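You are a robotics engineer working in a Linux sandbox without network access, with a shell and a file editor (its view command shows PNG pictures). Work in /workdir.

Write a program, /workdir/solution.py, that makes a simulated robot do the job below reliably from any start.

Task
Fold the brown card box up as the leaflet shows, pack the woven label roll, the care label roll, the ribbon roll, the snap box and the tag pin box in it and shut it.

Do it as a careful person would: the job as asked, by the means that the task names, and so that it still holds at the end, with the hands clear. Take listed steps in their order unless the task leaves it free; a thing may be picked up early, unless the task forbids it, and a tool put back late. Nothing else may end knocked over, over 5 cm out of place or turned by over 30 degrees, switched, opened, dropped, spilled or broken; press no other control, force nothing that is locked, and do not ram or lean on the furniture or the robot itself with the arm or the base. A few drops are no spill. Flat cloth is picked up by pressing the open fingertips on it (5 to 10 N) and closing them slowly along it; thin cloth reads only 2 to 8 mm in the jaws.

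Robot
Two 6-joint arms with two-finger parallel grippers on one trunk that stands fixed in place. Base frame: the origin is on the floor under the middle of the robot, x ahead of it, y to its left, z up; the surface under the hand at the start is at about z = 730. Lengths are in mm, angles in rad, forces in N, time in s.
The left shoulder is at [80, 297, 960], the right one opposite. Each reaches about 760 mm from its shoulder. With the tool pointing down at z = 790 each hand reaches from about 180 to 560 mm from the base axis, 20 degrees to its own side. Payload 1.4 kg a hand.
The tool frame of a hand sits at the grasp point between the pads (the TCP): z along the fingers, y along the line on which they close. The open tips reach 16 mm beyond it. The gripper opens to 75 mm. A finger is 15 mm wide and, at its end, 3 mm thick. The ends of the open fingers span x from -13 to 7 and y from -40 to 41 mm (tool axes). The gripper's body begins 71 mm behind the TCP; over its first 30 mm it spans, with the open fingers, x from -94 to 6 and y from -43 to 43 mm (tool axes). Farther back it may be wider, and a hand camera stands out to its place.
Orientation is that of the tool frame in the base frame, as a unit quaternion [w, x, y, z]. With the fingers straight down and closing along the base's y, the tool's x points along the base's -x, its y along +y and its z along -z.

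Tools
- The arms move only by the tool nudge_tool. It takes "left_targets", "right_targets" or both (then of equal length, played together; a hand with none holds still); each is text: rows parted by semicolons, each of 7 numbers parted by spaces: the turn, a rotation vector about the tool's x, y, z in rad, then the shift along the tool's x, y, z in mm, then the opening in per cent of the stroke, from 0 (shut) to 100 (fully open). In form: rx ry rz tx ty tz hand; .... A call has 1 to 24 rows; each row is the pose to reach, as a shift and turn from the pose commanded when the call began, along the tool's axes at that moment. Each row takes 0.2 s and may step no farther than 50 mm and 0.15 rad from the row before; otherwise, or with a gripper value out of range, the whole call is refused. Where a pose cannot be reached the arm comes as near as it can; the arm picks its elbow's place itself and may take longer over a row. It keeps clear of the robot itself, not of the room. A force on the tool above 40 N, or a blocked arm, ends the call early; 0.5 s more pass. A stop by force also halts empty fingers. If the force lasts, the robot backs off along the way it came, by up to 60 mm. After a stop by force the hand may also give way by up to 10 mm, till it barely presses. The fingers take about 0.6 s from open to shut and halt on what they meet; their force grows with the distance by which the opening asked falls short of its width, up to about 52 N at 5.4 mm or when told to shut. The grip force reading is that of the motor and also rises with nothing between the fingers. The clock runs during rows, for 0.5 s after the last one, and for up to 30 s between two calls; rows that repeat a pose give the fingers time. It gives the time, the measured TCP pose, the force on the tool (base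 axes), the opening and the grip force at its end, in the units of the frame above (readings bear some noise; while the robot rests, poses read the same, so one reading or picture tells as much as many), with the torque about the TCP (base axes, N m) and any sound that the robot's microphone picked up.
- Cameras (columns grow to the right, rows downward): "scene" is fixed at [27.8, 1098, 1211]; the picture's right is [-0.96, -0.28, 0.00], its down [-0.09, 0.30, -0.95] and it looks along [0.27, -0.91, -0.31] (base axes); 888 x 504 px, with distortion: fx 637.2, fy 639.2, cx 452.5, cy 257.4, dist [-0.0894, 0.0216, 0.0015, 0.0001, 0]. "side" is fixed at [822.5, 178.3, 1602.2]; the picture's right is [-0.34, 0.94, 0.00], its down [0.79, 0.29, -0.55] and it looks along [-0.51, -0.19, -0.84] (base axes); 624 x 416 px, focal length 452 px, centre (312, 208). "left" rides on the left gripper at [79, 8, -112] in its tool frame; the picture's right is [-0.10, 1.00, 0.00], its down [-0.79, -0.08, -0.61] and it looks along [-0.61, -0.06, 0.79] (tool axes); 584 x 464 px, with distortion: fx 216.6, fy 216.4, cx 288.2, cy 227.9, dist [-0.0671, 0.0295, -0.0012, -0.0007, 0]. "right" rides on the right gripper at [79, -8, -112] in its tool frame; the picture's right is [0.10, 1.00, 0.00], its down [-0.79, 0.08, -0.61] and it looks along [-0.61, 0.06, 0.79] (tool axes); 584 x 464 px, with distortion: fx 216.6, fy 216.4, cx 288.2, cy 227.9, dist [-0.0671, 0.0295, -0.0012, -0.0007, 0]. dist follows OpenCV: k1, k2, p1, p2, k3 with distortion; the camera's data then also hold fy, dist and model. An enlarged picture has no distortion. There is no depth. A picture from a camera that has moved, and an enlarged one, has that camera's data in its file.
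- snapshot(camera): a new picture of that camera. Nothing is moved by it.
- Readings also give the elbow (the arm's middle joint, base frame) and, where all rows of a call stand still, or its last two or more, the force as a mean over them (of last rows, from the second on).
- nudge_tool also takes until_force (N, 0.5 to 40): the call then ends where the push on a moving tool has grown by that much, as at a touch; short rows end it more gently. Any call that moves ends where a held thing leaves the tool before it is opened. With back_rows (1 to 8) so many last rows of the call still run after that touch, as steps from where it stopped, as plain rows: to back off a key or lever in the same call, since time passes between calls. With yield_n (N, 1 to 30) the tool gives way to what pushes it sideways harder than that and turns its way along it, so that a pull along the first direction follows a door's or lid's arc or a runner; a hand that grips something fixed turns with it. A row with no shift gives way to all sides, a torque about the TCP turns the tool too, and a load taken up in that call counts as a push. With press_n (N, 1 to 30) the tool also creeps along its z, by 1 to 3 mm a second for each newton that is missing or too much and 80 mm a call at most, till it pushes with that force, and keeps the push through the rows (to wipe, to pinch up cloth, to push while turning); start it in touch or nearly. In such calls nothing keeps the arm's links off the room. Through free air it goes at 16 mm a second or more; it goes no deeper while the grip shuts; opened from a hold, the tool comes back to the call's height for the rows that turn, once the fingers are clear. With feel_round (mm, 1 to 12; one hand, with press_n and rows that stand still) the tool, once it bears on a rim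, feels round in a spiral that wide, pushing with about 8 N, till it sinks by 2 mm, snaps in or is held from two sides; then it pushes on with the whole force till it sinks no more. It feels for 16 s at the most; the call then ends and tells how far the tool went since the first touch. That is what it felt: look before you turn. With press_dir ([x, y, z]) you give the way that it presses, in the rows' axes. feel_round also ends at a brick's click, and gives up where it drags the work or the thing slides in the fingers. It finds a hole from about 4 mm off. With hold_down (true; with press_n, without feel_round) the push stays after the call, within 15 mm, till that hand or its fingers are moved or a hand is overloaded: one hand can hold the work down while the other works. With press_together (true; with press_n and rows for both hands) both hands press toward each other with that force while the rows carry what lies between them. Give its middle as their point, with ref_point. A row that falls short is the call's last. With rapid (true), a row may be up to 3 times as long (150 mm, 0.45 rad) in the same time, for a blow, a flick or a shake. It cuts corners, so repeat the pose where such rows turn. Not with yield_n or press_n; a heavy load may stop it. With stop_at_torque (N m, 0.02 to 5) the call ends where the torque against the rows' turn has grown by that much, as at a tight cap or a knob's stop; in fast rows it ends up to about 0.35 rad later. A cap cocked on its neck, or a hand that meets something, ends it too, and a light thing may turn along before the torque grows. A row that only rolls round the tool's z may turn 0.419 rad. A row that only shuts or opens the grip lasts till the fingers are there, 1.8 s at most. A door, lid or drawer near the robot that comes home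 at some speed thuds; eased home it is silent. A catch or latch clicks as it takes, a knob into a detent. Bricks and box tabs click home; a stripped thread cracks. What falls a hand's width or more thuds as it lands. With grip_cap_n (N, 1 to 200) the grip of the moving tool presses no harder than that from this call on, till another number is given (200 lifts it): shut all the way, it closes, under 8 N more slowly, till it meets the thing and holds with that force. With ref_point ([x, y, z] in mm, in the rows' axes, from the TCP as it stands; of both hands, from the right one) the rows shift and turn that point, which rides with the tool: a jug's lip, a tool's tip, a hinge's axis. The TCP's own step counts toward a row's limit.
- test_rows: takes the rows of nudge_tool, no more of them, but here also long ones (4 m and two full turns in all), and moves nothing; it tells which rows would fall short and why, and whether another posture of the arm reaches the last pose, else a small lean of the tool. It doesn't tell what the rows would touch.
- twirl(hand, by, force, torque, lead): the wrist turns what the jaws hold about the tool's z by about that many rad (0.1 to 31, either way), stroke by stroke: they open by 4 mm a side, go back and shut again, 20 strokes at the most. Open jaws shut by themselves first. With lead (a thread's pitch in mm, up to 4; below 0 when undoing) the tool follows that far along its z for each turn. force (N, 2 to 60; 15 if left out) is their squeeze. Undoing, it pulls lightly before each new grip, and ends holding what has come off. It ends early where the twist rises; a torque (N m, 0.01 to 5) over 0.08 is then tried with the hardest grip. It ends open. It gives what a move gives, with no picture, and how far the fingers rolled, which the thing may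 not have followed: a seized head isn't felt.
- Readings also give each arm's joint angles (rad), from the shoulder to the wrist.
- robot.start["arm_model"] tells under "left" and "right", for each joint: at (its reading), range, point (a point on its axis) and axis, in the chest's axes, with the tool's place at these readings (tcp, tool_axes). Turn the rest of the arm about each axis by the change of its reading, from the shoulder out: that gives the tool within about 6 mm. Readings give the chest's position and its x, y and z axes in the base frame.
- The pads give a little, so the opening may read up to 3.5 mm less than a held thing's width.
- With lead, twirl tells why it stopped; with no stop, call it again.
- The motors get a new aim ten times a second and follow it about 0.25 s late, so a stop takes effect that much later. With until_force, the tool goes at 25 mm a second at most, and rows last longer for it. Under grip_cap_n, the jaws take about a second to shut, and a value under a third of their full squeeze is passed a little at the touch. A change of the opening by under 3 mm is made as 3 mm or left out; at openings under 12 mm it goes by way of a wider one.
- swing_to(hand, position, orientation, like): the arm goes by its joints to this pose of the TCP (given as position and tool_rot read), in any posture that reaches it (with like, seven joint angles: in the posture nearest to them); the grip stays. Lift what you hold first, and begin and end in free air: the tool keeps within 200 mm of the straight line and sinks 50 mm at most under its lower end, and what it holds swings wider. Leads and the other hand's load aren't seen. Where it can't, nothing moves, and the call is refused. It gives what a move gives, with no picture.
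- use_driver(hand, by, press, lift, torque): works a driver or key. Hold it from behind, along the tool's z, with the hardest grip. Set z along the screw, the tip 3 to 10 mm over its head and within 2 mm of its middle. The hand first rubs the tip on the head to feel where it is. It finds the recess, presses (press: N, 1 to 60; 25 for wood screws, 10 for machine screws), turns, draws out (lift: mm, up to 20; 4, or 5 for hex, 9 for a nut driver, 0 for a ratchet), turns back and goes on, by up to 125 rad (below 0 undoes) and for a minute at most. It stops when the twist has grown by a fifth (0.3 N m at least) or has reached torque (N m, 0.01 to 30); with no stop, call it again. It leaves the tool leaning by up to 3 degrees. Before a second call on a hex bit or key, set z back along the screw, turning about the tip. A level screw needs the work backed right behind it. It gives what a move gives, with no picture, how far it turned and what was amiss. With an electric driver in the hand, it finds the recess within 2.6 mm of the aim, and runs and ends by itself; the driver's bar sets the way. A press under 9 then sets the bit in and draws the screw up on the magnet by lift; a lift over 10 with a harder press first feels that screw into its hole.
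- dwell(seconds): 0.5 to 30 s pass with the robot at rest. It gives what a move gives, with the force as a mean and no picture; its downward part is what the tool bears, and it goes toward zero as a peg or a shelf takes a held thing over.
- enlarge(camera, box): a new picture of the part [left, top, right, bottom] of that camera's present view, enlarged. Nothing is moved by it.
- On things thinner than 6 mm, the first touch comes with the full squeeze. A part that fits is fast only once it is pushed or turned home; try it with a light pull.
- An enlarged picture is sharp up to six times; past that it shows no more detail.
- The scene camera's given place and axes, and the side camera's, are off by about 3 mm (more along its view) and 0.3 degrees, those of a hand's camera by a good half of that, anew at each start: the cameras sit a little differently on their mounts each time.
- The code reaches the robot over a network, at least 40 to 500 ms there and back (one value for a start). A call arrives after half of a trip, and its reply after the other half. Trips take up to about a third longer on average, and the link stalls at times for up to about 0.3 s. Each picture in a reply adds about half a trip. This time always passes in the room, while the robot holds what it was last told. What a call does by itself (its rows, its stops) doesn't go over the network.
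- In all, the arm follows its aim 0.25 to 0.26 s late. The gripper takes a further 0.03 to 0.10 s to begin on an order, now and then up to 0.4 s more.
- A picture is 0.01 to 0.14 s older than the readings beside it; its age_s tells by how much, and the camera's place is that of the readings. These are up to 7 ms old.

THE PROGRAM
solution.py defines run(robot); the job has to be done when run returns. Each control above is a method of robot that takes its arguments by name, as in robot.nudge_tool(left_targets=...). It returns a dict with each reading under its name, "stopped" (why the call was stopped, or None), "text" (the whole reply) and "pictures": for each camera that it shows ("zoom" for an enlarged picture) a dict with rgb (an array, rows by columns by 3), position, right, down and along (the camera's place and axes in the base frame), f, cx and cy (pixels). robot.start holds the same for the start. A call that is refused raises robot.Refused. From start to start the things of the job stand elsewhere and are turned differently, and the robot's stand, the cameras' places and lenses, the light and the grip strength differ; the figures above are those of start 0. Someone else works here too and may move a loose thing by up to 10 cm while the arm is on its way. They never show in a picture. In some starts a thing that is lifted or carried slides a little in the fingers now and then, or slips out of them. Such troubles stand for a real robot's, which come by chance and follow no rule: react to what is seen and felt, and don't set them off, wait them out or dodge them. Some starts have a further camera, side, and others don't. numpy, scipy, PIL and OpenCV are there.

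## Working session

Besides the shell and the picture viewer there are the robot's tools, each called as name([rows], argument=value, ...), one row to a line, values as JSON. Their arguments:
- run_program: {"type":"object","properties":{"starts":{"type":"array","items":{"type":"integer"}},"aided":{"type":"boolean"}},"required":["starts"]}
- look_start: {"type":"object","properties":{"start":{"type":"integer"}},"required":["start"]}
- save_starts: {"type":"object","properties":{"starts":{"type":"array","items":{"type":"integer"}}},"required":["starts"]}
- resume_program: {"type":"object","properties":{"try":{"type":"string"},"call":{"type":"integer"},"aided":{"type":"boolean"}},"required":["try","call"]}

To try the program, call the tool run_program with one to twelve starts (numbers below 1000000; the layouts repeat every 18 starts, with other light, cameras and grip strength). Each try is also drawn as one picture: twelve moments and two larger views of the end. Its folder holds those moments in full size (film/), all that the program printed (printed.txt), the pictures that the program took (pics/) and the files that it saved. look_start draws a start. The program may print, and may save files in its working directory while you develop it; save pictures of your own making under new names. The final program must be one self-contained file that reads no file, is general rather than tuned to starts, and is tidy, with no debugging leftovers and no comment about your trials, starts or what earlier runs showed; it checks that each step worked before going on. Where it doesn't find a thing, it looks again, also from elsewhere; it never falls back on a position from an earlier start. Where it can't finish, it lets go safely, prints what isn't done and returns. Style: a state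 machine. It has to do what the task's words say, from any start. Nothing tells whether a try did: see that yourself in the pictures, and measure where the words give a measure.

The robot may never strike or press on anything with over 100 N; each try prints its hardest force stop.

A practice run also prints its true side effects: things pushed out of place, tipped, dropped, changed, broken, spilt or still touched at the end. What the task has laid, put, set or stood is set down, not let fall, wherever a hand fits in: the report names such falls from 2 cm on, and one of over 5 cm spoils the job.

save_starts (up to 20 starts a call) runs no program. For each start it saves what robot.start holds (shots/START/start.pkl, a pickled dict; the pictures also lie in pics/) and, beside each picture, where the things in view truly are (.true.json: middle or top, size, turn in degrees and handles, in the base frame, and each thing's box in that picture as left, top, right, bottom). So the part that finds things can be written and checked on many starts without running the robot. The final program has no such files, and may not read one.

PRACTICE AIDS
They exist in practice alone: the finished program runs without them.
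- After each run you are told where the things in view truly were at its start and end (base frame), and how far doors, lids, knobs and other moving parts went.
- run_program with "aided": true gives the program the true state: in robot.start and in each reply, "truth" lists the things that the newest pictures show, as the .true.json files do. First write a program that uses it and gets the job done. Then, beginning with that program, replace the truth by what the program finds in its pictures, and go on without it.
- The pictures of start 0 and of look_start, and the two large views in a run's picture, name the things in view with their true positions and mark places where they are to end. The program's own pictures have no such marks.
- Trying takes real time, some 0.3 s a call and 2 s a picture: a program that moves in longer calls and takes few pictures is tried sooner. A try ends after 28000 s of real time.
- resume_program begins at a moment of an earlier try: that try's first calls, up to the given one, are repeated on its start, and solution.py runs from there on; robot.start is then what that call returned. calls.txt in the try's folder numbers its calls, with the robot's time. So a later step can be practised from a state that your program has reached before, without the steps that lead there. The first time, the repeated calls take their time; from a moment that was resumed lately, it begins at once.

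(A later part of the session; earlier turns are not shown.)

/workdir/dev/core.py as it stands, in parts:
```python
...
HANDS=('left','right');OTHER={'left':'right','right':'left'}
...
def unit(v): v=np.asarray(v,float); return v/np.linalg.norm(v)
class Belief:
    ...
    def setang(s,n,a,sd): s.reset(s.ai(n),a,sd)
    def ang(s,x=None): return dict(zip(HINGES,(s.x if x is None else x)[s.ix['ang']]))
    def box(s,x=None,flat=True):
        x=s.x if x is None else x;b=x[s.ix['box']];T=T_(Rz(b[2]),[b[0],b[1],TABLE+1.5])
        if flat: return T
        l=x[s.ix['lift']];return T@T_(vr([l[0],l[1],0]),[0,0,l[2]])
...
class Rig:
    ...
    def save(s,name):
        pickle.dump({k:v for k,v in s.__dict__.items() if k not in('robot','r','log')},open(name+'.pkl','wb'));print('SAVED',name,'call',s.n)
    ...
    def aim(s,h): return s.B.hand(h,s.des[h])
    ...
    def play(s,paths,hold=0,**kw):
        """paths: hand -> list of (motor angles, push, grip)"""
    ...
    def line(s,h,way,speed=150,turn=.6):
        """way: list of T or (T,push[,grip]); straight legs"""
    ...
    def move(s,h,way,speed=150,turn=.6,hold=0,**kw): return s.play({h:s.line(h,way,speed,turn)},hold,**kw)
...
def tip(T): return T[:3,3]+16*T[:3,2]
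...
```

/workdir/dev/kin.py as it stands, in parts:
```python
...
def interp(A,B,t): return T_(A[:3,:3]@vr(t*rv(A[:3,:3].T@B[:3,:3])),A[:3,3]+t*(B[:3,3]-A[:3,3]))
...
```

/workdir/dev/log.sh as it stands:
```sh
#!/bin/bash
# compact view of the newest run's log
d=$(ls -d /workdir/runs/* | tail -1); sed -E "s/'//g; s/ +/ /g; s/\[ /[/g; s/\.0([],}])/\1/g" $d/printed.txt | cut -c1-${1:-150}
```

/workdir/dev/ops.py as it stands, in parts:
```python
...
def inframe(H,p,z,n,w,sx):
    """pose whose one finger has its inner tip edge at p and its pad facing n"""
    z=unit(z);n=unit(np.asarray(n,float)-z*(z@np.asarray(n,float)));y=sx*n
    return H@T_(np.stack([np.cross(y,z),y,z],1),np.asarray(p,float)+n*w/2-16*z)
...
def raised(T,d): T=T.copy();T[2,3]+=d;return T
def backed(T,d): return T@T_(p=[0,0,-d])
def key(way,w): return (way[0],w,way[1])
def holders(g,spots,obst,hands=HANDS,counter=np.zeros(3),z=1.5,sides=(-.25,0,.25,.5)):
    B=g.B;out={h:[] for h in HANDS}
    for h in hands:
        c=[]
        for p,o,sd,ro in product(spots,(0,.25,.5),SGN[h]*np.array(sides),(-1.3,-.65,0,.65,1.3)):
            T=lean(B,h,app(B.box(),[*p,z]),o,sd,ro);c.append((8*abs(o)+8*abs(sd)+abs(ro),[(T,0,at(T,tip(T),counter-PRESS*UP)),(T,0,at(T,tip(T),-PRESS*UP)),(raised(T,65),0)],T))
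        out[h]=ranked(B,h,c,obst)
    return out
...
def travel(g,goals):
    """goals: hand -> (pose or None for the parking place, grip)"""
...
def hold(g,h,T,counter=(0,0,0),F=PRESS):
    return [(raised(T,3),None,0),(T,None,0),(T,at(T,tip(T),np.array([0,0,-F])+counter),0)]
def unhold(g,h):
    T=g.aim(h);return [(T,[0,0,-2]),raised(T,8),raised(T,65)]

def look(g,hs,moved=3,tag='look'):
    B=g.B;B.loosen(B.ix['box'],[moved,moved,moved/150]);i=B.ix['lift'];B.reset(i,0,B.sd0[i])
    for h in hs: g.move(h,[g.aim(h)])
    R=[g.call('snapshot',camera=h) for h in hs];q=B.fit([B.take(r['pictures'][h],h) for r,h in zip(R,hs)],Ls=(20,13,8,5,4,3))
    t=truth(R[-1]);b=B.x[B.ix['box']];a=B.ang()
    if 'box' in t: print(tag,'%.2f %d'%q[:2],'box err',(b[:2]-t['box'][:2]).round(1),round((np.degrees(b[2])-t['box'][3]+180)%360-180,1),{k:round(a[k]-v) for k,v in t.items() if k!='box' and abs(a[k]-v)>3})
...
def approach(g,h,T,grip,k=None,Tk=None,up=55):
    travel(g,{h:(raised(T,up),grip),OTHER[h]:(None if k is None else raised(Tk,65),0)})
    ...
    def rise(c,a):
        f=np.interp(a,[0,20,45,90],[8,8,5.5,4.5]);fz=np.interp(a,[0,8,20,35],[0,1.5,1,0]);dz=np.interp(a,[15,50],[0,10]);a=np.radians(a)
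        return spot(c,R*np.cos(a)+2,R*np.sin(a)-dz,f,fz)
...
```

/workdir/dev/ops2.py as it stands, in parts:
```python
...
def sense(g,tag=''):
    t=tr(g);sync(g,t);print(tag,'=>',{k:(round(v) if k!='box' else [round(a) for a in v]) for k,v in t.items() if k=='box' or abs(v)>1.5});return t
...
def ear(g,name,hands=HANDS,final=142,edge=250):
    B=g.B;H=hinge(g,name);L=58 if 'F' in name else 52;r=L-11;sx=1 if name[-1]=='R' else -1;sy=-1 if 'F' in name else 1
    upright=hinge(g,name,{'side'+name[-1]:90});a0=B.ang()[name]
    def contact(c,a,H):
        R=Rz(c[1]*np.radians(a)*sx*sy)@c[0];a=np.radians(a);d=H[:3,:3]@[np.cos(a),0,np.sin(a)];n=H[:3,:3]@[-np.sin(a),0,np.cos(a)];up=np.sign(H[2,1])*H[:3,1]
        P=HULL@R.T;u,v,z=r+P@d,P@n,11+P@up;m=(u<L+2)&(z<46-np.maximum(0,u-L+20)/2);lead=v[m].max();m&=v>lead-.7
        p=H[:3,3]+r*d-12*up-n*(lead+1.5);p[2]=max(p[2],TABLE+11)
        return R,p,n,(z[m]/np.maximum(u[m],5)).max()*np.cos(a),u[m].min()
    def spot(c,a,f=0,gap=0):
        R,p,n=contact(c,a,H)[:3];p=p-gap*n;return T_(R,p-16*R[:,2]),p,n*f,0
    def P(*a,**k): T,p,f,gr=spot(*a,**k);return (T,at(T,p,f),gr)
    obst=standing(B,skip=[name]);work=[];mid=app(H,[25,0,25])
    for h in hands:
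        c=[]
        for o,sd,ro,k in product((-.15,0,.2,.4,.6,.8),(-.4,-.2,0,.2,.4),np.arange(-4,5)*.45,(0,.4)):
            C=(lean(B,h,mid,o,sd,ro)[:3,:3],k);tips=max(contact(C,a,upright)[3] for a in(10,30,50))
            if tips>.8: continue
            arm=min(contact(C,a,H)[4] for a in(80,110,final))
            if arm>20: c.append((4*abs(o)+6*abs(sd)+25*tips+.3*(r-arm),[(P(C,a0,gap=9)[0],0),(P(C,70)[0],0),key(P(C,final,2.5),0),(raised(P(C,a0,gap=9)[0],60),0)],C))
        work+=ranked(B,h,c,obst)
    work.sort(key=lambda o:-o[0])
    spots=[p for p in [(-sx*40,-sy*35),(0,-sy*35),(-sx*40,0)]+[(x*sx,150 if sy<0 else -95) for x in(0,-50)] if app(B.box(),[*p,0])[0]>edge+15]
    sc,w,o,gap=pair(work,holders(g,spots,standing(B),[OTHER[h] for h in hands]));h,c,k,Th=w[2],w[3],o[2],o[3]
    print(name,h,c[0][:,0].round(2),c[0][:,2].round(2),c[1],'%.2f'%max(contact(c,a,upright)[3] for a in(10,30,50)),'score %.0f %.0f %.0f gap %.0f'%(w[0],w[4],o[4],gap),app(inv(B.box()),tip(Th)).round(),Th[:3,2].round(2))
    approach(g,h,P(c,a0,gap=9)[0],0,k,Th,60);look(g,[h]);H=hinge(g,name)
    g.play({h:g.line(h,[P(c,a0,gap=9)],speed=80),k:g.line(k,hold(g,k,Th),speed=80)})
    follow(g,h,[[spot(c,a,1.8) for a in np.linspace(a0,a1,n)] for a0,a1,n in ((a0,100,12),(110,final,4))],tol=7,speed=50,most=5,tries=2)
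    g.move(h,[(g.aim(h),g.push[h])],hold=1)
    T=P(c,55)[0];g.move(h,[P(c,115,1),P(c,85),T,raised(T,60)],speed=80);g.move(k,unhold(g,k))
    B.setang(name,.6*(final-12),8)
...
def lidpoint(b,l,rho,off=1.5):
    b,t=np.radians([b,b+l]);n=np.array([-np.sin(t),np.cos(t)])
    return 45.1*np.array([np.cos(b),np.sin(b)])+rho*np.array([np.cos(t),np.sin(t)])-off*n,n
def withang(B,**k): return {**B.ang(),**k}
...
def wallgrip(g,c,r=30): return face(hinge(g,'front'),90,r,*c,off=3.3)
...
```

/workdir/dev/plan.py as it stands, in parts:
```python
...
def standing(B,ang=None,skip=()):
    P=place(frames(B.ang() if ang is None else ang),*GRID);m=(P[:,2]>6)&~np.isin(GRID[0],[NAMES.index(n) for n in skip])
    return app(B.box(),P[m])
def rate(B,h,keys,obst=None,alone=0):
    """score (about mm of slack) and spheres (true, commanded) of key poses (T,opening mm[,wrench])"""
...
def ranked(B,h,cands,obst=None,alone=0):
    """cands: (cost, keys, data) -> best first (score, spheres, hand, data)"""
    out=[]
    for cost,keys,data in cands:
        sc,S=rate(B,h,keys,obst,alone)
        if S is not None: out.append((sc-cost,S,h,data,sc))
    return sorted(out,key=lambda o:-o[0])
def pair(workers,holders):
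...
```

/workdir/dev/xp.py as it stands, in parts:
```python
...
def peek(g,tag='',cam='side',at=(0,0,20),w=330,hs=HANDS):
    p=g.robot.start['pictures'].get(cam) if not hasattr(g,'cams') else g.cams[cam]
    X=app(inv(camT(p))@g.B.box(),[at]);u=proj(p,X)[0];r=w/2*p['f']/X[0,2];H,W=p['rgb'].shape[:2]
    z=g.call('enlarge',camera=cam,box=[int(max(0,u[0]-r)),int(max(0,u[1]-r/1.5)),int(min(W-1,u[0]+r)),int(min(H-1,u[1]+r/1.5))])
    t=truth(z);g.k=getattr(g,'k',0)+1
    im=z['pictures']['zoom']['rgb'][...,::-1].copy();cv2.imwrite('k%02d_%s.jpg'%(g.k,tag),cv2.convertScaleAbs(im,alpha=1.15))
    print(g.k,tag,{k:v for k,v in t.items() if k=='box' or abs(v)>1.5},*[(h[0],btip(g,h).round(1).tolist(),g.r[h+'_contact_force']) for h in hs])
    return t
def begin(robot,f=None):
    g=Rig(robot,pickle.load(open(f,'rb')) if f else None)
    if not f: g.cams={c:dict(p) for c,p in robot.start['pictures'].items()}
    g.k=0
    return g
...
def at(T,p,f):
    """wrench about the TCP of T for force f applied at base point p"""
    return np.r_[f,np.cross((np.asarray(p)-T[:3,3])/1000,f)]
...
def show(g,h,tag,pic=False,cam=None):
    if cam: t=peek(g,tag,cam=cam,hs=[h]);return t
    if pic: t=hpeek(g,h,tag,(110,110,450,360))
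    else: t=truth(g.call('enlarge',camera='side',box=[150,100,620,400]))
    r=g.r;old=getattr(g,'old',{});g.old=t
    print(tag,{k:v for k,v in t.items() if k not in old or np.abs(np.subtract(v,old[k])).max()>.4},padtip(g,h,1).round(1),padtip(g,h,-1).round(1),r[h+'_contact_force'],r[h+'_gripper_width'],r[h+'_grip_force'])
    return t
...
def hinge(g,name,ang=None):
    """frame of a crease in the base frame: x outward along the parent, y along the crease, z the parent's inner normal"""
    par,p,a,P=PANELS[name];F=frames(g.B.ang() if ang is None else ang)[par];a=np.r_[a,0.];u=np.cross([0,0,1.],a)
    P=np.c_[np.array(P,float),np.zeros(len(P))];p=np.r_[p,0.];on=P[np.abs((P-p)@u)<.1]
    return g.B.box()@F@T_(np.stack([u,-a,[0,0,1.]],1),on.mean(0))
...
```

View /workdir/runs/054_start4/film.png

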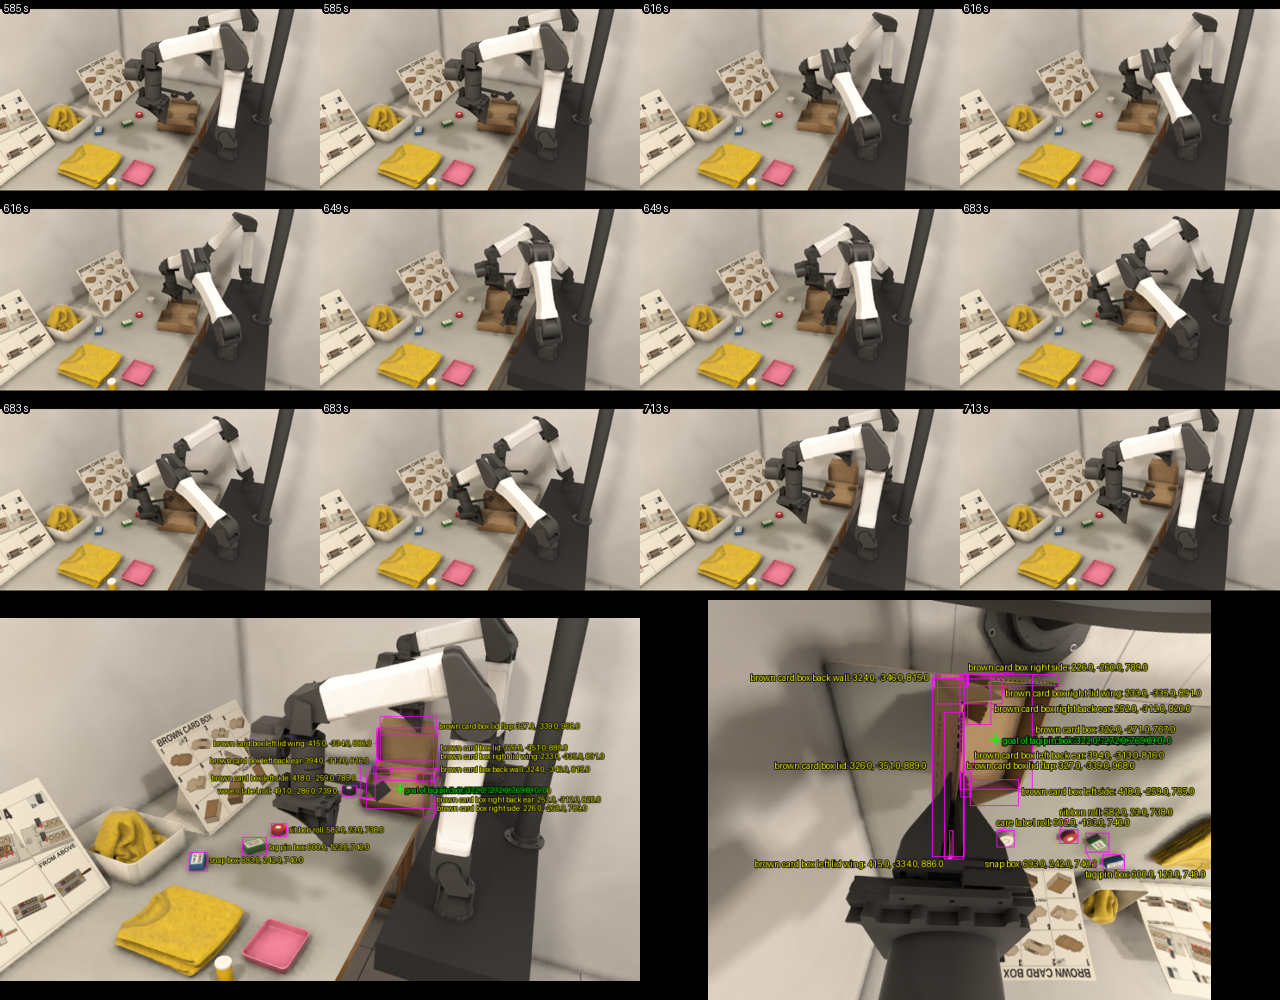

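```bash
cd /workdir
cat >> dev/ops2.py <<'E'
def liftback(g,hands=HANDS,top=62,edge=250):
    B=g.B
    def grip(c,b,gr=0):
        name,s,tilt,sx=c;l=min(b*.55,8);Hw=hinge(g,name,withang(B,back=b,lid=l));Hb=hinge(g,'back');p=app(Hw,[0,0,24])+s*(Hb[:3,:3]@[np.cos(np.radians(b+l)),0,np.sin(np.radians(b+l))])
        t=np.radians(tilt+(b+l)*.4);z=Hb[:3,:3]@[np.sin(t),0,-np.cos(t)];y=sx*Hb[:3,1];T=T_(np.stack([np.cross(y,z),y,z],1),p)
        a=np.radians(b+l-15);F=Hb[:3,:3]@[-np.sin(a),0,np.cos(a)]*4.2*min(1,b/12)
        return (T,at(T,p,F),gr)
    work=[]
    for name in('wingL','wingR'):
        obst=standing(B,skip=[name]);late=standing(B,withang(B,back=top,lid=8),skip=[name])
        for h in hands: work+=ranked(B,h,[(abs(c[2])/5,[key(grip(c,0),30),key(grip(c,top),30),(raised(grip(c,0)[0],50),30)],c) for c in product([name],(0,),(-15,0,10),(1,-1)) if rate(B,h,[key(grip(c,top),30)],late)[0]>0],obst)
    work.sort(key=lambda o:-o[0]);obst=standing(B)
    sc,w,o,gap=pair(work,holders(g,[p for p in product((-45,0,45),(-20,10)) if app(B.box(),[*p,0])[0]>edge+15],obst,[OTHER[h] for h in hands]));h,c,k,Th=w[2],w[3],o[2],o[3]
    print('liftback',h,c,'score %.0f %.0f gap %.0f'%(w[4],o[4],gap),app(inv(B.box()),tip(Th)).round(),Th[:3,2].round(2))
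    approach(g,h,grip(c,0)[0],45,k,Th);look(g,[h])
    g.play({h:g.line(h,[grip(c,0,45)],speed=70),k:g.line(k,hold(g,k,Th),speed=80)},hold=1)
    g.move(h,[grip(c,0)]*4,grip_cap_n=18);show(g,h,'gripped')
    for bs in np.array_split(np.linspace(4,top,15),3): g.move(h,[grip(c,b) for b in bs],speed=80,hold=1);show(g,h,'b%d'%bs[-1])
    T=grip(c,.6*(top-10))[0];g.move(h,[grip(c,top*.75),(T,None,0)]+[(T,None,45)]*3+[backed(T,45)],speed=80);g.move(k,unhold(g,k))
def shutlid(g,hands=HANDS,rho=100):
    B=g.B;H=hinge(g,'back');A=B.ang();b0,l0=A['back'],A['lid'];l1=l0+.7*(15+l0*.67)
    def spot(c,x,z,fx=0,fz=0):
        s,lat,sx=c;T=inframe(H,[x+3,s,z+6*abs(lat)],[-np.interp(x,[-90,-40,20],[.1,.45,.35]),lat,-1],[-1,0,0],0,-sx);return (T,at(T,app(H,[x,s,z]),H[:3,:3]@[fx,0,fz]),0)
    def on(c,b,l,F,gap=0):
        p,n=lidpoint(b,l,123)
        if b+l<75: return spot(c,p[0]+gap-4,p[1]-27,*(F*unit(n*[1,.5]))*(1+.8*n[1]))
        p,n=lidpoint(b,l,rho);return spot(c,p[0]+gap,p[1],*(F*(n+[0,-.45*abs(n[0])*np.clip((b+l-100)/20,0,1)])))
    bs=np.linspace(b0,90,int((90-b0)/4)+2);rise=lambda c:[on(c,b,l0+(l1-l0)*u,2.6*u) for b in bs for u in[min(1,(b-b0+6)/(b0*.67+15))]]
    obst=standing(B,skip=['back','lid','flap','wingL','wingR']);work=[]
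    for h in hands: work+=ranked(B,h,[(80*c[1]**2+abs(c[0])/20,[key(on(c,90,88,4),0),key(on(c,b0,l0,0,12),0),key(on(c,90,l1,3),0),key(on(c,90,37,4),0)],c) for c in product((-60,-30,0,30,60),(-.3,0,.3),(1,-1))],obst,1)
    work.sort(key=lambda o:-o[0]);late=np.concatenate([standing(B,withang(B,back=91,lid=l),skip=['front','top','inner']) for l in (l0,30)])
    hs={k:ranked(B,k,[(10*abs(c[1]),[(wallgrip(g,c),7),(wallgrip(g,c),30),(backed(wallgrip(g,c),50),30)],c) for c in product((-70,-55,-40,40,55,70),(-1.2,-.9,-.6,-.3,0,.3,.6,.9,1.2),(1,-1))],late) for k in HANDS}
    sc,w,o,gap=pair(work,hs);h,c,k,ck=w[2],w[3],o[2],o[3]
    print('shutlid',h,c,ck,'score %.0f %.0f gap %.0f'%(w[4],o[4],gap))
    travel(g,{h:(raised(on(c,b0,l0,0,25)[0],70),0),k:(backed(wallgrip(g,ck),55),40)});look(g,[k,h]);H=hinge(g,'back');Tk=wallgrip(g,ck)
    g.play({h:g.line(h,[on(c,b0,l0,0,20),on(c,b0,l0,0,4)],speed=70),k:g.line(k,[Tk],speed=80)},hold=1)
    g.move(k,[(Tk,None,0)]*4+[(Tk,[0,0,-5],0)]*2,grip_cap_n=40);show(g,k,'gripped')
    R=rise(c)
    for i in range(0,len(R),4): g.move(h,R[i:i+4],speed=80);show(g,h,'up%d'%bs[i:i+4][-1])
    g.c=(h,c,k,ck);g.save('up')
    for ls in((l1,(l1+37)/2,37),(41,45),(50,55),(60,65),(70,75),(80,85),(88,90)):
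        g.move(h,[on(c,90,l,3.6) for l in ls],speed=60);show(g,h,'lid%d'%ls[-1])
        if ls[-1]==37: T=backed(Tk,40);T[:3,3]-=70*H[:3,0];g.move(k,[(Tk,None,0)]+[(Tk,None,35)]*2+[backed(Tk,40),T]);g.save('free')
    T=g.aim(h);g.move(h,[(T,at(T,tip(T),-10*UP))],hold=3);show(g,h,'pressed');peek(g,'pressed');g.move(h,[T,raised(T,40),raised(T,130)],speed=50);show(g,h,'free')
E
cat > solution.py <<'E'
import sys;sys.path.insert(0,'/workdir/dev')
from ops2 import *
def run(robot):
    g=begin(robot,'/workdir/runs/052_start4/lid.pkl')
    ear(g,'earBL',final=165);sense(g);ear(g,'earBR',final=165);sense(g);g.save('ears')
    liftback(g);sense(g);g.save('lifted')
    if g.B.ang()['back']>15:
        shutlid(g)
        travel(g,{h:(None,0) for h in HANDS});sense(g);peek(g,'lid');g.save('shut')
    print(' '*2500)
E
python3 dev/dry.py 4
```

```text
earBL right [-0.5 -0.7 -0.6] [ 0.2  0.5 -0.8] 0.4 0.41 score 8 25 25 gap 41 [  0. -95.   2.] [-0.1 -0.2 -1. ]
earBR right [-0.6  0.8  0.2] [ 0.3  0.5 -0.8] 0.4 0.24 score 14 25 25 gap 90 [-50. -95.   2.] [ 0.2 -0.1 -1. ]
liftback right ('wingR', 0, 0, -1) score 25 19 gap 24 [-45. -20.   2.] [-0.3 -0.4 -0.9]
dry ok
```

```bash
cd /workdir && python3 - <<'E'
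s=open('dev/ops2.py').read()
s=s.replace("for x in(0,-50)] if app(B.box(),[*p,0])[0]>edge+15]","for x in(0,-50)] if app(B.box(),[*p,0])[0]>edge+15 and (p[1]>-60 or B.ang()['front']<5)]")
open('dev/ops2.py','w').write(s)
E
python3 dev/dry.py 4
```

```text
earBL right [-0.5 -0.7 -0.5] [ 0.1  0.5 -0.9] 0 0.47 score 6 25 18 gap 35 [40.  0.  2.] [ 0.3 -0.3 -0.9]
earBR right [-0.6  0.8  0.2] [ 0.3  0.5 -0.8] 0.4 0.24 score 13 25 10 gap 28 [-40. -35.   2.] [ 0. -0. -1.]
liftback right ('wingR', 0, 0, -1) score 25 19 gap 24 [-45. -20.   2.] [-0.3 -0.4 -0.9]
dry ok
```

resume_program(try="052_start4", call=375, aided=true)

```text
start 4: the program crashed; ended at 652 s after 37 calls; force stops 0; side effects: trims box is still touched; trims box right dust is still touched; picture: runs/055_start4/film.png
truly, at the start (base frame, mm): brown card box middle [379.0, 28.0, 731.0], turned 177.0 degrees; woven label roll middle [491.0, -284.0, 739.0], turned 12.0 degrees; brown card box inside top [379.0, 26.0, 733.0], turned 177.0 degrees; care label roll middle [602.0, -163.0, 740.0], turned -83.0 degrees; ribbon roll middle [576.0, 24.0, 738.0], turned -171.0 degrees; snap box middle [693.0, 242.0, 740.0], turned 122.0 degrees; tag pin box middle [600.0, 123.0, 740.0], turned -125.0 degrees; brown card box wall top middle [384.0, 143.0, 731.0], turned to -0.0 degrees (shut 90.0, open 0.0); brown card box inner wall middle [386.0, 168.0, 731.0], turned to 0.0 degrees (shut 90.0, open 0.0); brown card box front wall middle [383.0, 117.0, 731.0], turned to -0.0 degrees (shut 90.0, open 0.0); brown card box right front ear middle [264.0, 125.0, 731.0], turned to -0.0 degrees (shut 90.0, open 0.0); brown card box left front ear middle [502.0, 114.0, 731.0], turned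 to -0.0 degrees (shut 90.0, open 0.0); brown card box right side middle [260.0, 33.0, 731.0], turned to 0.0 degrees (shut 90.0, open 0.0); brown card box left side middle [498.0, 22.0, 731.0], turned to 0.0 degrees (shut 90.0, open 0.0); brown card box back wall middle [375.0, -62.0, 731.0], turned to -0.0 degrees (shut 90.0, open 0.0); brown card box right back ear middle [256.0, -56.0, 731.0], turned to 0.0 degrees (shut 90.0, open 0.0)
truly, at the end (base frame, mm): brown card box middle [351.0, 19.0, 731.0], turned -168.0 degrees; woven label roll middle [491.0, -286.0, 739.0], turned 12.0 degrees; brown card box inside top [352.0, 17.0, 733.0], turned -168.0 degrees; care label roll middle [602.0, -163.0, 740.0], turned -83.0 degrees; ribbon roll middle [582.0, 23.0, 738.0], turned -172.0 degrees; snap box middle [693.0, 242.0, 740.0], turned 122.0 degrees; tag pin box middle [600.0, 123.0, 740.0], turned -125.0 degrees; brown card box right lid wing middle [282.0, -101.0, 836.0], turned to 89.6 degrees (shut 90.0, open 0.0); brown card box left side middle [446.0, 38.0, 754.0], turned to 89.0 degrees (shut 90.0, open 0.0); brown card box inner wall middle [339.0, 77.0, 755.0], turned to 92.8 degrees (shut 90.0, open 0.0); brown card box front wall middle [338.0, 84.0, 754.0], turned to 89.4 degrees (shut 90.0, open 0.0); brown card box wall top middle [339.0, 81.0, 777.0], turned to 86.3 degrees (shut 90.0, open 0.0); brown card box left back ear middle [433.0, -25.0, 754.0], turned to 98.5 degrees (shut 90.0, open 0.0); brown card box lid middle [375.0, -96.0, 825.0], turned to -3.1 degrees (shut 90.0, open 0.0); brown card box right back ear middle [294.0, -55.0, 754.0], turned to 94.5 degrees (shut 90.0, open 0.0); brown card box lid flap middle [378.0, -109.0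, 886.0], turned to 97.6 degrees (shut 90.0, open 0.0)
truly, parts that move: brown card box wall top turns from 90 (shut) to 0 (open) degrees: -0 at the start, -0 to 86.3 on the way, 86.3 at the end; brown card box inner wall turns from 90 (shut) to 0 (open) degrees: 0 at the start, 0 to 92.8 on the way, 92.8 at the end; brown card box front wall turns from 90 (shut) to 0 (open) degrees: -0 at the start, -0 to 89.4 on the way, 89.4 at the end; brown card box right front ear turns from 90 (shut) to 0 (open) degrees: -0 at the start, -0 to 89.6 on the way, 89.6 at the end; brown card box left front ear turns from 90 (shut) to 0 (open) degrees: -0 at the start, -0 to 89.6 on the way, 89.6 at the end; brown card box right side turns from 90 (shut) to 0 (open) degrees: 0 at the start, 0 to 89.7 on the way, 89.7 at the end; brown card box left side turns from 90 (shut) to 0 (open) degrees: 0 at the start, 0 to 89.8 on the way, 89 at the end; brown card box back wall turns from 90 (shut) to 0 (open) degrees: -0 at the start, -0.2 to 0.1 on the way, 0 at the end
 -0.5 {}
0.0 e[ 3. -4. -2.] F[-0.2  0.4  0.2] {'box': [352.0, 19.0, 731.0, -168.0, 0], 'earBR': 103.7, 'earBL': 98.5, 'wingR': 75.9} [57.4 57.4 13.7] [57.4 57.4 13.7] [-2.9, -0.8, 1.0] 0.0 0.1
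1.0 e[5. 4. 1.] F[-0.8 -0.6  0.2] {'earBR': 170.0} [85.  28.3 10. ] [85.  28.3 10. ] [-2.9, -1.8, 1.4] 0.0 0.0
 => {'box': [352, 19, 731, -168, 0], 'top': 86, 'earBR': 94, 'inner': 93, 'front': 89, 'sideL': 89, 'wingR': 76, 'earBL': 98, 'sideR': 90}
SAVED ears call 401
liftback right ('wingR', 0, 0, -1) score 25 19 gap 23 [-45. -20.   2.] [-0.3 -0.4 -0.9]
look 0.93 184 box err [-1.1  1.8] -0.2 {'earFL': -8}
gripped {'wingR': 90.5, 'earFL': 89.6, 'lid': -0.0, 'flap': 97.6} [ 92.7 172.9   7.9] [ 95.1 172.8   7.9] [0.3, -1.0, 3.5] 2.4 18.2
b20 {'wingR': 90.1, 'lid': -3.2, 'earBR': 94.5} [ 93.2 159.   51.6] [ 95.9 158.9  51.6] [-0.9, -4.1, -3.3] 2.7 18.5
b41 {'box': [351.0, 19.0, 731.0, -168.0, 0]} [ 93.4 134.3  78. ] [ 96.1 134.3  78. ] [-2.0, -5.2, -2.7] 2.7 17.7
   ! 412 ['right hand out of reach, approached as far as the arm can: row 5 (row 5: the arm would meet the other arm; short by 6.0 mm and 0.017 rad)']
Traceback (most recent call last):
  File "solution.py", line 6, in run
    liftback(g);sense(g);g.save('lifted')
    ~~~~~~~~^^^
  File "/workdir/dev/ops2.py", line 321, in liftback
    for bs in np.array_split(np.linspace(4,top,15),3): g.move(h,[grip(c,b) for b in bs],speed=80,hold=1);show(g,h,'b%d'%bs[-1])
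                                                       ~~~~~~^^^^^^^^^^^^^^^^^^^^^^^^^^^^^^^^^^^^^^^^^^^
  File "/workdir/dev/core.py", line 182, in move
    def move(s,h,way,speed=150,turn=.6,hold=0,**kw): return s.play({h:s.line(h,way,speed,turn)},hold,**kw)
                                                            ~~~~~~^^^^^^^^^^^^^^^^^^^^^^^^^^^^^^^^^^^^^^^^
  File "/workdir/dev/core.py", line 168, in play
    return s.send(poses,grips,**kw)
           ~~~~~~^^^^^^^^^^^^^^^^^^
  File "/workdir/dev/core.py", line 149, in send
    if r['stopped'] or any('out of reach' in k for k in r): raise Short(str(odd))
                                                            ^^^^^^^^^^^^^^^^^^^^^
core.Short: ['right hand out of reach, approached as far as the arm can: row 5 (row 5: the arm would meet the other arm; short by 6.0 mm and 0.017 rad)']
```

```bash
cd /workdir
cat > solution.py <<'E'
import sys;sys.path.insert(0,'/workdir/dev')
from ops2 import *
def run(robot):
    g=begin(robot,'/workdir/runs/055_start4/ears.pkl')
    liftback(g,top=54);g.B.setang('back',28,5);g.B.setang('lid',0,3);sense(g);g.save('lifted')
    shutlid(g)
    travel(g,{h:(None,0) for h in HANDS});sense(g);peek(g,'lid');g.save('shut')
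    print(' '*2500)
E
python3 dev/dry.py 4
```

```text
liftback right ('wingR', 0, 0, -1) score 25 19 gap 29 [-45. -20.   2.] [-0.3 -0.4 -0.9]
shutlid right (0, 0, -1) (-70, -0.3, -1) score 25 8 gap 32
dry ok
```

resume_program(try="055_start4", call=401, aided=true)

```text
start 4: the program ran to its end; ended at 707 s after 56 calls; force stops 0; side effects: none; picture: runs/056_start4/film.png
truly, at the start (base frame, mm): brown card box middle [379.0, 28.0, 731.0], turned 177.0 degrees; woven label roll middle [491.0, -284.0, 739.0], turned 12.0 degrees; brown card box inside top [379.0, 26.0, 733.0], turned 177.0 degrees; care label roll middle [602.0, -163.0, 740.0], turned -83.0 degrees; ribbon roll middle [576.0, 24.0, 738.0], turned -171.0 degrees; snap box middle [693.0, 242.0, 740.0], turned 122.0 degrees; tag pin box middle [600.0, 123.0, 740.0], turned -125.0 degrees; brown card box wall top middle [384.0, 143.0, 731.0], turned to -0.0 degrees (shut 90.0, open 0.0); brown card box inner wall middle [386.0, 168.0, 731.0], turned to 0.0 degrees (shut 90.0, open 0.0); brown card box front wall middle [383.0, 117.0, 731.0], turned to -0.0 degrees (shut 90.0, open 0.0); brown card box right front ear middle [264.0, 125.0, 731.0], turned to -0.0 degrees (shut 90.0, open 0.0); brown card box left front ear middle [502.0, 114.0, 731.0], turned to -0.0 degrees (shut 90.0, open 0.0); brown card box right side middle [260.0, 33.0, 731.0], turned to 0.0 degrees (shut 90.0, open 0.0); brown card box left side middle [498.0, 22.0, 731.0], turned to 0.0 degrees (shut 90.0, open 0.0); brown card box back wall middle [375.0, -62.0, 731.0], turned to -0.0 degrees (shut 90.0, open 0.0); brown card box right back ear middle [256.0, -56.0, 731.0], turned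 to 0.0 degrees (shut 90.0, open 0.0)
truly, at the end (base frame, mm): brown card box middle [341.0, 86.0, 731.0], turned -172.0 degrees; woven label roll middle [491.0, -286.0, 739.0], turned 12.0 degrees; brown card box inside top [341.0, 85.0, 733.0], turned -172.0 degrees; care label roll middle [602.0, -163.0, 740.0], turned -83.0 degrees; ribbon roll middle [582.0, 23.0, 738.0], turned -172.0 degrees; snap box middle [693.0, 242.0, 740.0], turned 122.0 degrees; tag pin box middle [600.0, 123.0, 740.0], turned -125.0 degrees; small square tray middle [370.0, 410.0, 741.0], turned -90.0 degrees; brown card box wall top middle [333.0, 150.0, 777.0], turned to 86.3 degrees (shut 90.0, open 0.0); brown card box front wall middle [332.0, 153.0, 754.0], turned to 89.4 degrees (shut 90.0, open 0.0); brown card box inner wall middle [333.0, 146.0, 755.0], turned to 92.8 degrees (shut 90.0, open 0.0); spare label bundle middle [335.0, 522.0, 742.0], turned -84.0 degrees; brown card box left front ear middle [400.0, 158.0, 755.0], turned to 89.6 degrees (shut 90.0, open 0.0); thread reel middle [415.0, 520.0, 757.0], turned 90.0 degrees; brown card box lid flap middle [357.0, -37.0, 883.0], turned to 97.5 degrees (shut 90.0, open 0.0); brown card box right lid wing middle [259.0, -31.0, 830.0], turned to 73.7 degrees (shut 90.0, open 0.0)
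truly, parts that move: brown card box wall top turns from 90 (shut) to 0 (open) degrees: -0 at the start, -0 to 87.3 on the way, 86.3 at the end; brown card box inner wall turns from 90 (shut) to 0 (open) degrees: 0 at the start, 0 to 93.8 on the way, 92.8 at the end; brown card box front wall turns from 90 (shut) to 0 (open) degrees: -0 at the start, -0 to 90.4 on the way, 89.4 at the end; brown card box right front ear turns from 90 (shut) to 0 (open) degrees: -0 at the start, -0 to 89.6 on the way, 89.6 at the end; brown card box left front ear turns from 90 (shut) to 0 (open) degrees: -0 at the start, -0 to 89.6 on the way, 89.6 at the end; brown card box right side turns from 90 (shut) to 0 (open) degrees: 0 at the start, 0 to 89.7 on the way, 89.7 at the end; brown card box left side turns from 90 (shut) to 0 (open) degrees: 0 at the start, 0 to 91.7 on the way, 89 at the end; brown card box back wall turns from 90 (shut) to 0 (open) degrees: -0 at the start, -0.2 to 91.2 on the way, 91.2 at the end
```

```bash
cd /workdir && dev/log.sh 200
```

```text
liftback right (wingR, 0, 0, -1) score 25 19 gap 29 [-45. -20. 2.] [-0.3 -0.4 -0.9]
look 0.92 183 box err [-1.1 1.7] -0.1 {earFL: -8}
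gripped {wingR: 90.4, earFL: 89.6, lid: -0, flap: 97.6} [92.7 172.7 7.5] [95.1 172.7 7.6] [-1.5, -1.1, 3.7] 2.4 17.9
b18 {box: [352, 18, 731, -168, 0], wingR: 89.9, lid: -3.1, earBR: 94.5} [93.3 160.6 48.1] [96. 160.6 48.1] [-1.8, -3.6, -5.1] 2.7 18.5
b36 {box: [351, 19, 731, -168, 0]} [93.7 141.3 71.8] [96.4 141.3 71.9] [-1.3, -4.6, -4.3] 2.7 18.0
b54 {} [93.9 114.2 89.9] [96.6 114.2 89.9] [-1.2, -7.5, -1.8] 2.7 18.0
 => {box: [351, 19, 731, -168, 0], wingR: 76, sideL: 89, earFL: 90, top: 86, inner: 93, front: 89, earBL: 98, earBR: 94}
SAVED lifted call 416
shutlid right (0, 0, -1) (-70, -0.3, -1) score 25 9 gap 32
look 0.95 345 box err [0.5 0.8] -0.5 {}
gripped {box: [351, 21, 731, -167, 0], flap: 97.6, lid: -0.7, sideL: 91.4, inner: 93.8, front: 90.4, wingR: 76.1, wingL: 79.4} [-67.2 -59.1 34.5] [-67.2 -68.1 34.4] [1.5, 2.4, 14.3] 9.0 36.1
up39 {lid: 3.7} [-0.8 195.6 97.5] [-0.8 195.6 97.5] [0.6, -5.1, 2] 0.0 40.4
up55 {box: [351, 21, 732, -167, 0], lid: 9.1, top: 86.9} [0.8 133.2 126.1] [0.8 133.2 126.1] [0.5, -2.1, -1.2] 0.0 40.2
up70 {} [1.4 95. 141.1] [1.4 95. 141.1] [-1.1, -2.3, -1.1] 0.0 40.1
up86 {} [0.1 57.4 145.3] [0.1 57.4 145.3] [-3.8, -2.8, -0.4] 0.0 40.8
up90 {box: [350, 21, 732, -167, 0], lid: 9.4} [0.2 47. 145. ] [0.2 47. 145. ] [-2.7, -3.2, -0.5] 0.0 40.1
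SAVED up call 434
lid37 {lid: 37.4} [1.7 3.2 122.8] [1.7 3.2 122.8] [-4.2, -4.1, 1] 0.0 40.3
SAVED free call 437
lid45 {box: [348, 29, 731, -168, 0], lid: 41.9, top: 86.3, front: 89.4, inner: 92.7, back: 90.8} [1.1 -8.3 115.3] [1.1 -8.3 115.3] [-3.3, -4.2, 3] 0.0 39.9
lid55 {box: [348, 35, 731, -168, 0]} [0.3 -14.9 113.9] [0.3 -14.9 113.9] [-2.2, -4.7, 7.3] 0.0 40.3
lid65 {} [0.4 -15.9 112.8] [0.4 -15.9 112.8] [-1.7, -7, 14] 0.0 40.2
lid75 {} [0.5 -16.2 111.4] [0.5 -16.2 111.4] [0.3, -7.1, 21] 0.0 40.0
lid85 {wingL: 75.7, wingR: 74.9, sideL: 89.8} [1.2 -16.7 109.5] [1.2 -16.7 109.5] [2.5, -4.6, 28.1] 0.0 39.9
lid90 {wingL: 73, wingR: 73.5, sideL: 88.7} [1.6 -16.9 107.9] [1.6 -16.9 107.9] [3.4, -5.7, 30.1] 0.0 40.0
pressed {} [3. -16.1 102.9] [3. -16.1 102.9] [1.1, -7.1, 32.6] 0.0 39.7
1 pressed {box: [348, 35, 731, -168, 0], flap: 97.5, lid: 42.9, top: 86.3, wingL: 73, front: 89.3, wingR: 73.5, inner: 92.8, back: 91.2, sideL: 88.7} (l, [-81.6, -135.5, 52.3], [2.4, -1.1, -0.8]) (r, 
free {box: [341, 86, 731, -172, 0], lid: 21.4, earBL: 98.5, earFR: 89.6} [-3.8 -27.3 173.6] [-3.8 -27.3 173.6] [-5.7, -4.9, -2.9] 0.0 40.3
 => {box: [341, 86, 731, -172, 0], top: 86, front: 89, inner: 93, earFR: 90, flap: 98, wingR: 74}
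2 lid {box: [341, 86, 731, -172, 0], top: 86.3, front: 89.4, inner: 92.8, earFR: 89.6, earFL: 89.6, flap: 97.5} (l, [15.8, -258.4, 219.6], [1.7, -0.8, 0.8]) (r, [115, 412.4, 219.2], [3, 1.1, 0.2])
SAVED shut call 457
 
```

```bash
cd /workdir
cat > solution.py <<'E'
import sys;sys.path.insert(0,'/workdir/dev')
from ops2 import *
def run(robot):
    g=begin(robot,'/workdir/runs/053_start4/wings.pkl')
    ear(g,'earBL',final=160);sense(g);ear(g,'earBR',final=160);sense(g);g.save('ears')
    liftback(g,top=54);g.B.setang('back',28,5);g.B.setang('lid',0,3);sense(g);g.save('lifted')
    shutlid(g)
    travel(g,{h:(None,0) for h in HANDS});sense(g);peek(g,'lid');g.save('shut')
    print(' '*2500)
E
python3 dev/dry.py 4
```

```text
earBL right [-0.5 -0.7 -0.5] [ 0.1  0.5 -0.9] 0 0.47 score 6 25 18 gap 31 [40.  0.  2.] [ 0.3 -0.3 -0.9]
earBR right [-0.8  0.5  0.3] [-0.1  0.4 -0.9] 0 0.28 score 11 23 24 gap 46 [-40.   0.   2.] [ 0.2 -0.1 -1. ]
liftback right ('wingR', 0, 0, -1) score 25 19 gap 29 [-45. -20.   2.] [-0.3 -0.4 -0.9]
shutlid right (0, 0, -1) (-70, -0.3, -1) score 25 9 gap 32
dry ok
```

resume_program(try="053_start4", call=402, aided=true)

```text
start 4: the program ran to its end; ended at 759 s after 85 calls; force stops 0; side effects: none; picture: runs/057_start4/film.png
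truly, at the start (base frame, mm): brown card box middle [379.0, 28.0, 731.0], turned 177.0 degrees; woven label roll middle [491.0, -284.0, 739.0], turned 12.0 degrees; brown card box inside top [379.0, 26.0, 733.0], turned 177.0 degrees; care label roll middle [602.0, -163.0, 740.0], turned -83.0 degrees; ribbon roll middle [576.0, 24.0, 738.0], turned -171.0 degrees; snap box middle [693.0, 242.0, 740.0], turned 122.0 degrees; tag pin box middle [600.0, 123.0, 740.0], turned -125.0 degrees; brown card box wall top middle [384.0, 143.0, 731.0], turned to -0.0 degrees (shut 90.0, open 0.0); brown card box inner wall middle [386.0, 168.0, 731.0], turned to 0.0 degrees (shut 90.0, open 0.0); brown card box front wall middle [383.0, 117.0, 731.0], turned to -0.0 degrees (shut 90.0, open 0.0); brown card box right front ear middle [264.0, 125.0, 731.0], turned to -0.0 degrees (shut 90.0, open 0.0); brown card box left front ear middle [502.0, 114.0, 731.0], turned to -0.0 degrees (shut 90.0, open 0.0); brown card box right side middle [260.0, 33.0, 731.0], turned to 0.0 degrees (shut 90.0, open 0.0); brown card box left side middle [498.0, 22.0, 731.0], turned to 0.0 degrees (shut 90.0, open 0.0); brown card box back wall middle [375.0, -62.0, 731.0], turned to -0.0 degrees (shut 90.0, open 0.0); brown card box right back ear middle [256.0, -56.0, 731.0], turned to 0.0 degrees (shut 90.0, open 0.0)
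truly, at the end (base frame, mm): brown card box middle [343.0, 72.0, 731.0], turned -169.0 degrees; woven label roll middle [491.0, -286.0, 739.0], turned 12.0 degrees; brown card box inside top [343.0, 70.0, 733.0], turned -169.0 degrees; care label roll middle [602.0, -163.0, 740.0], turned -83.0 degrees; ribbon roll middle [582.0, 23.0, 738.0], turned -172.0 degrees; snap box middle [693.0, 242.0, 740.0], turned 122.0 degrees; tag pin box middle [600.0, 123.0, 740.0], turned -125.0 degrees; small square tray middle [370.0, 410.0, 741.0], turned -90.0 degrees; brown card box wall top middle [331.0, 134.0, 777.0], turned to 86.1 degrees (shut 90.0, open 0.0); spare label bundle middle [335.0, 522.0, 742.0], turned -84.0 degrees; brown card box front wall middle [330.0, 137.0, 754.0], turned to 89.4 degrees (shut 90.0, open 0.0); brown card box inner wall middle [332.0, 130.0, 755.0], turned to 93.0 degrees (shut 90.0, open 0.0); thread reel middle [415.0, 520.0, 757.0], turned 90.0 degrees; brown card box left front ear middle [397.0, 147.0, 753.0], turned to 89.6 degrees (shut 90.0, open 0.0); brown card box lid flap middle [352.0, 27.0, 878.0], turned to 97.5 degrees (shut 90.0, open 0.0); brown card box left side middle [437.0, 90.0, 754.0], turned to 91.2 degrees (shut 90.0, open 0.0)
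truly, parts that move: brown card box wall top turns from 90 (shut) to 0 (open) degrees: -0 at the start, -0 to 87 on the way, 86.1 at the end; brown card box inner wall turns from 90 (shut) to 0 (open) degrees: 0 at the start, 0 to 93.9 on the way, 93 at the end; brown card box front wall turns from 90 (shut) to 0 (open) degrees: -0 at the start, -0 to 90.6 on the way, 89.4 at the end; brown card box right front ear turns from 90 (shut) to 0 (open) degrees: -0 at the start, -0 to 89.6 on the way, 89.6 at the end; brown card box left front ear turns from 90 (shut) to 0 (open) degrees: -0 at the start, -0 to 89.6 on the way, 89.6 at the end; brown card box right side turns from 90 (shut) to 0 (open) degrees: 0 at the start, 0 to 89.7 on the way, 89.6 at the end; brown card box left side turns from 90 (shut) to 0 (open) degrees: 0 at the start, 0 to 91.7 on the way, 91.2 at the end; brown card box back wall turns from 90 (shut) to 0 (open) degrees: -0 at the start, -0.2 to 90.7 on the way, 90.6 at the end
```

```bash
cd /workdir && dev/log.sh 170 | tail -32
```

```text
liftback right (wingR, 0, 0, -1) score 25 19 gap 29 [-45. -20. 2.] [-0.3 -0.4 -0.9]
look 0.90 189 box err [-0.8 2. ] 0.1 {}
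gripped {box: [353, 17, 731, -168, 0], wingR: 90.4, lid: -0, flap: 97.3, earBR: 93.9} [91.7 171.5 8.5] [94.1 171.5 8.5] [0.3, -0.3, 2.6] 2.4 17.6
b18 {wingR: 90, lid: -3.4} [92.2 159.9 47.4] [94.9 159.9 47.4] [-1.7, -4.2, -4.6] 2.7 17.5
b36 {box: [352, 17, 731, -168, 0]} [92.5 139.4 72.3] [95.2 139.4 72.3] [-1.3, -5.1, -3.2] 2.7 18.3
b54 {wingR: 89.5} [93.1 113.2 89.6] [95.8 113.2 89.6] [-0.8, -7.3, -2.7] 2.7 18.0
 => {box: [352, 17, 731, -168, 0], wingR: 88, sideL: 90, top: 86, inner: 93, front: 89, earBL: 94, earBR: 94, flap: 97}
SAVED lifted call 446
shutlid right (0, 0, -1) (-70, -0.3, -1) score 25 8 gap 32
look 0.95 336 box err [0.7 1.2] -0.5 {}
gripped {box: [352, 19, 731, -167, 0], lid: -0.6, sideL: 91.4, inner: 93.7, front: 90.6, wingL: 97.7, wingR: 87.9} [-67.1 -59.4 34.5] [-67.1 -68.4 34.4] [2.1, 1.5, 14.8] 
up39 {lid: 3.6} [-0.9 197.3 96.9] [-0.9 197.3 96.9] [0.4, -6.4, 2.7] 0.0 39.8
up55 {box: [352, 19, 732, -167, 0], lid: 9.2, top: 86.7} [-0.4 130.8 126.9] [-0.4 130.8 126.9] [0.6, -1.2, -1.3] 0.0 40.2
up70 {} [0.7 93.3 141.9] [0.7 93.3 141.9] [-0.9, -1.9, -2.7] 0.0 40.1
up86 {} [0.2 54.3 146.8] [0.2 54.3 146.8] [-3.4, -2.4, 0.1] 0.0 40.3
up90 {box: [351, 19, 732, -167, 0], lid: 9.5} [-0.8 45.9 147.2] [-0.8 45.9 147.2] [-3.7, -3.1, 0.5] 0.0 40.2
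SAVED up call 464
lid37 {lid: 38.4} [2. 0.6 123.6] [2. 0.6 123.6] [-3.7, -3.6, 2.1] 0.0 40.0
SAVED free call 467
lid45 {box: [351, 26, 731, -168, 0], lid: 44.5, top: 86.1, front: 89.4, inner: 93, back: 90.7} [-0.5 -10.3 113.4] [-0.5 -10.3 113.4] [-3.5, -3.3, 1.1] 0.0 40.2
lid55 {lid: 54.6, earFR: 89.6} [-0.2 -20.4 99.8] [-0.2 -20.4 99.8] [-3.9, -3, 0.8] 0.0 39.8
lid65 {lid: 65.6} [0. -28.2 83.2] [0. -28.2 83.2] [-3.5, -2.8, 1.5] 0.0 40.4
lid75 {lid: 76.1, flap: 97.9} [-0.3 -32.6 67.7] [-0.3 -32.6 67.7] [-1, -0.1, 2.8] 0.0 40.0
lid85 {box: [352, 23, 731, -168, 0], lid: 88.5, flap: 97.5} [0.3 -32.3 47.9] [0.3 -32.3 47.9] [-0.3, 0.6, 3] 0.0 40.2
lid90 {lid: 92.5, sideL: 91.2} [0. -31.8 41.1] [0. -31.8 41.1] [0.8, -0.1, 2.2] 0.0 39.3
pressed {} [0.3 -31.6 39.9] [0.3 -31.6 39.9] [-1.6, -1.4, 9.7] 0.0 39.9
1 pressed {box: [352, 23, 731, -168, 0], lid: 92.7, top: 86.1, flap: 97.5, inner: 93, front: 89.4, earFR: 89.6, back: 90.6, wingL: 97.7, sideL: 91.2} (l, [-80.4, -135.9, 
free {box: [343, 72, 731, -169, 0], lid: 53.5, wingR: 87.9, earBL: 89.3} [-1.7 -30.9 176.5] [-1.7 -30.9 176.5] [-4.6, -4.2, -1.7] 0.0 40.4
 => {box: [343, 72, 731, -169, 0], top: 86, front: 89, inner: 93, earFR: 90, flap: 98, sideL: 91}
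2 lid {box: [343, 72, 731, -169, 0], top: 86.1, front: 89.4, inner: 93, earFR: 89.6, earFL: 89.6, flap: 97.5} (l, [0.1, -272.7, 219.3], [2.1, -0.1, 0.9]) (r, [135.6, 391.
SAVED shut call 487
 
```

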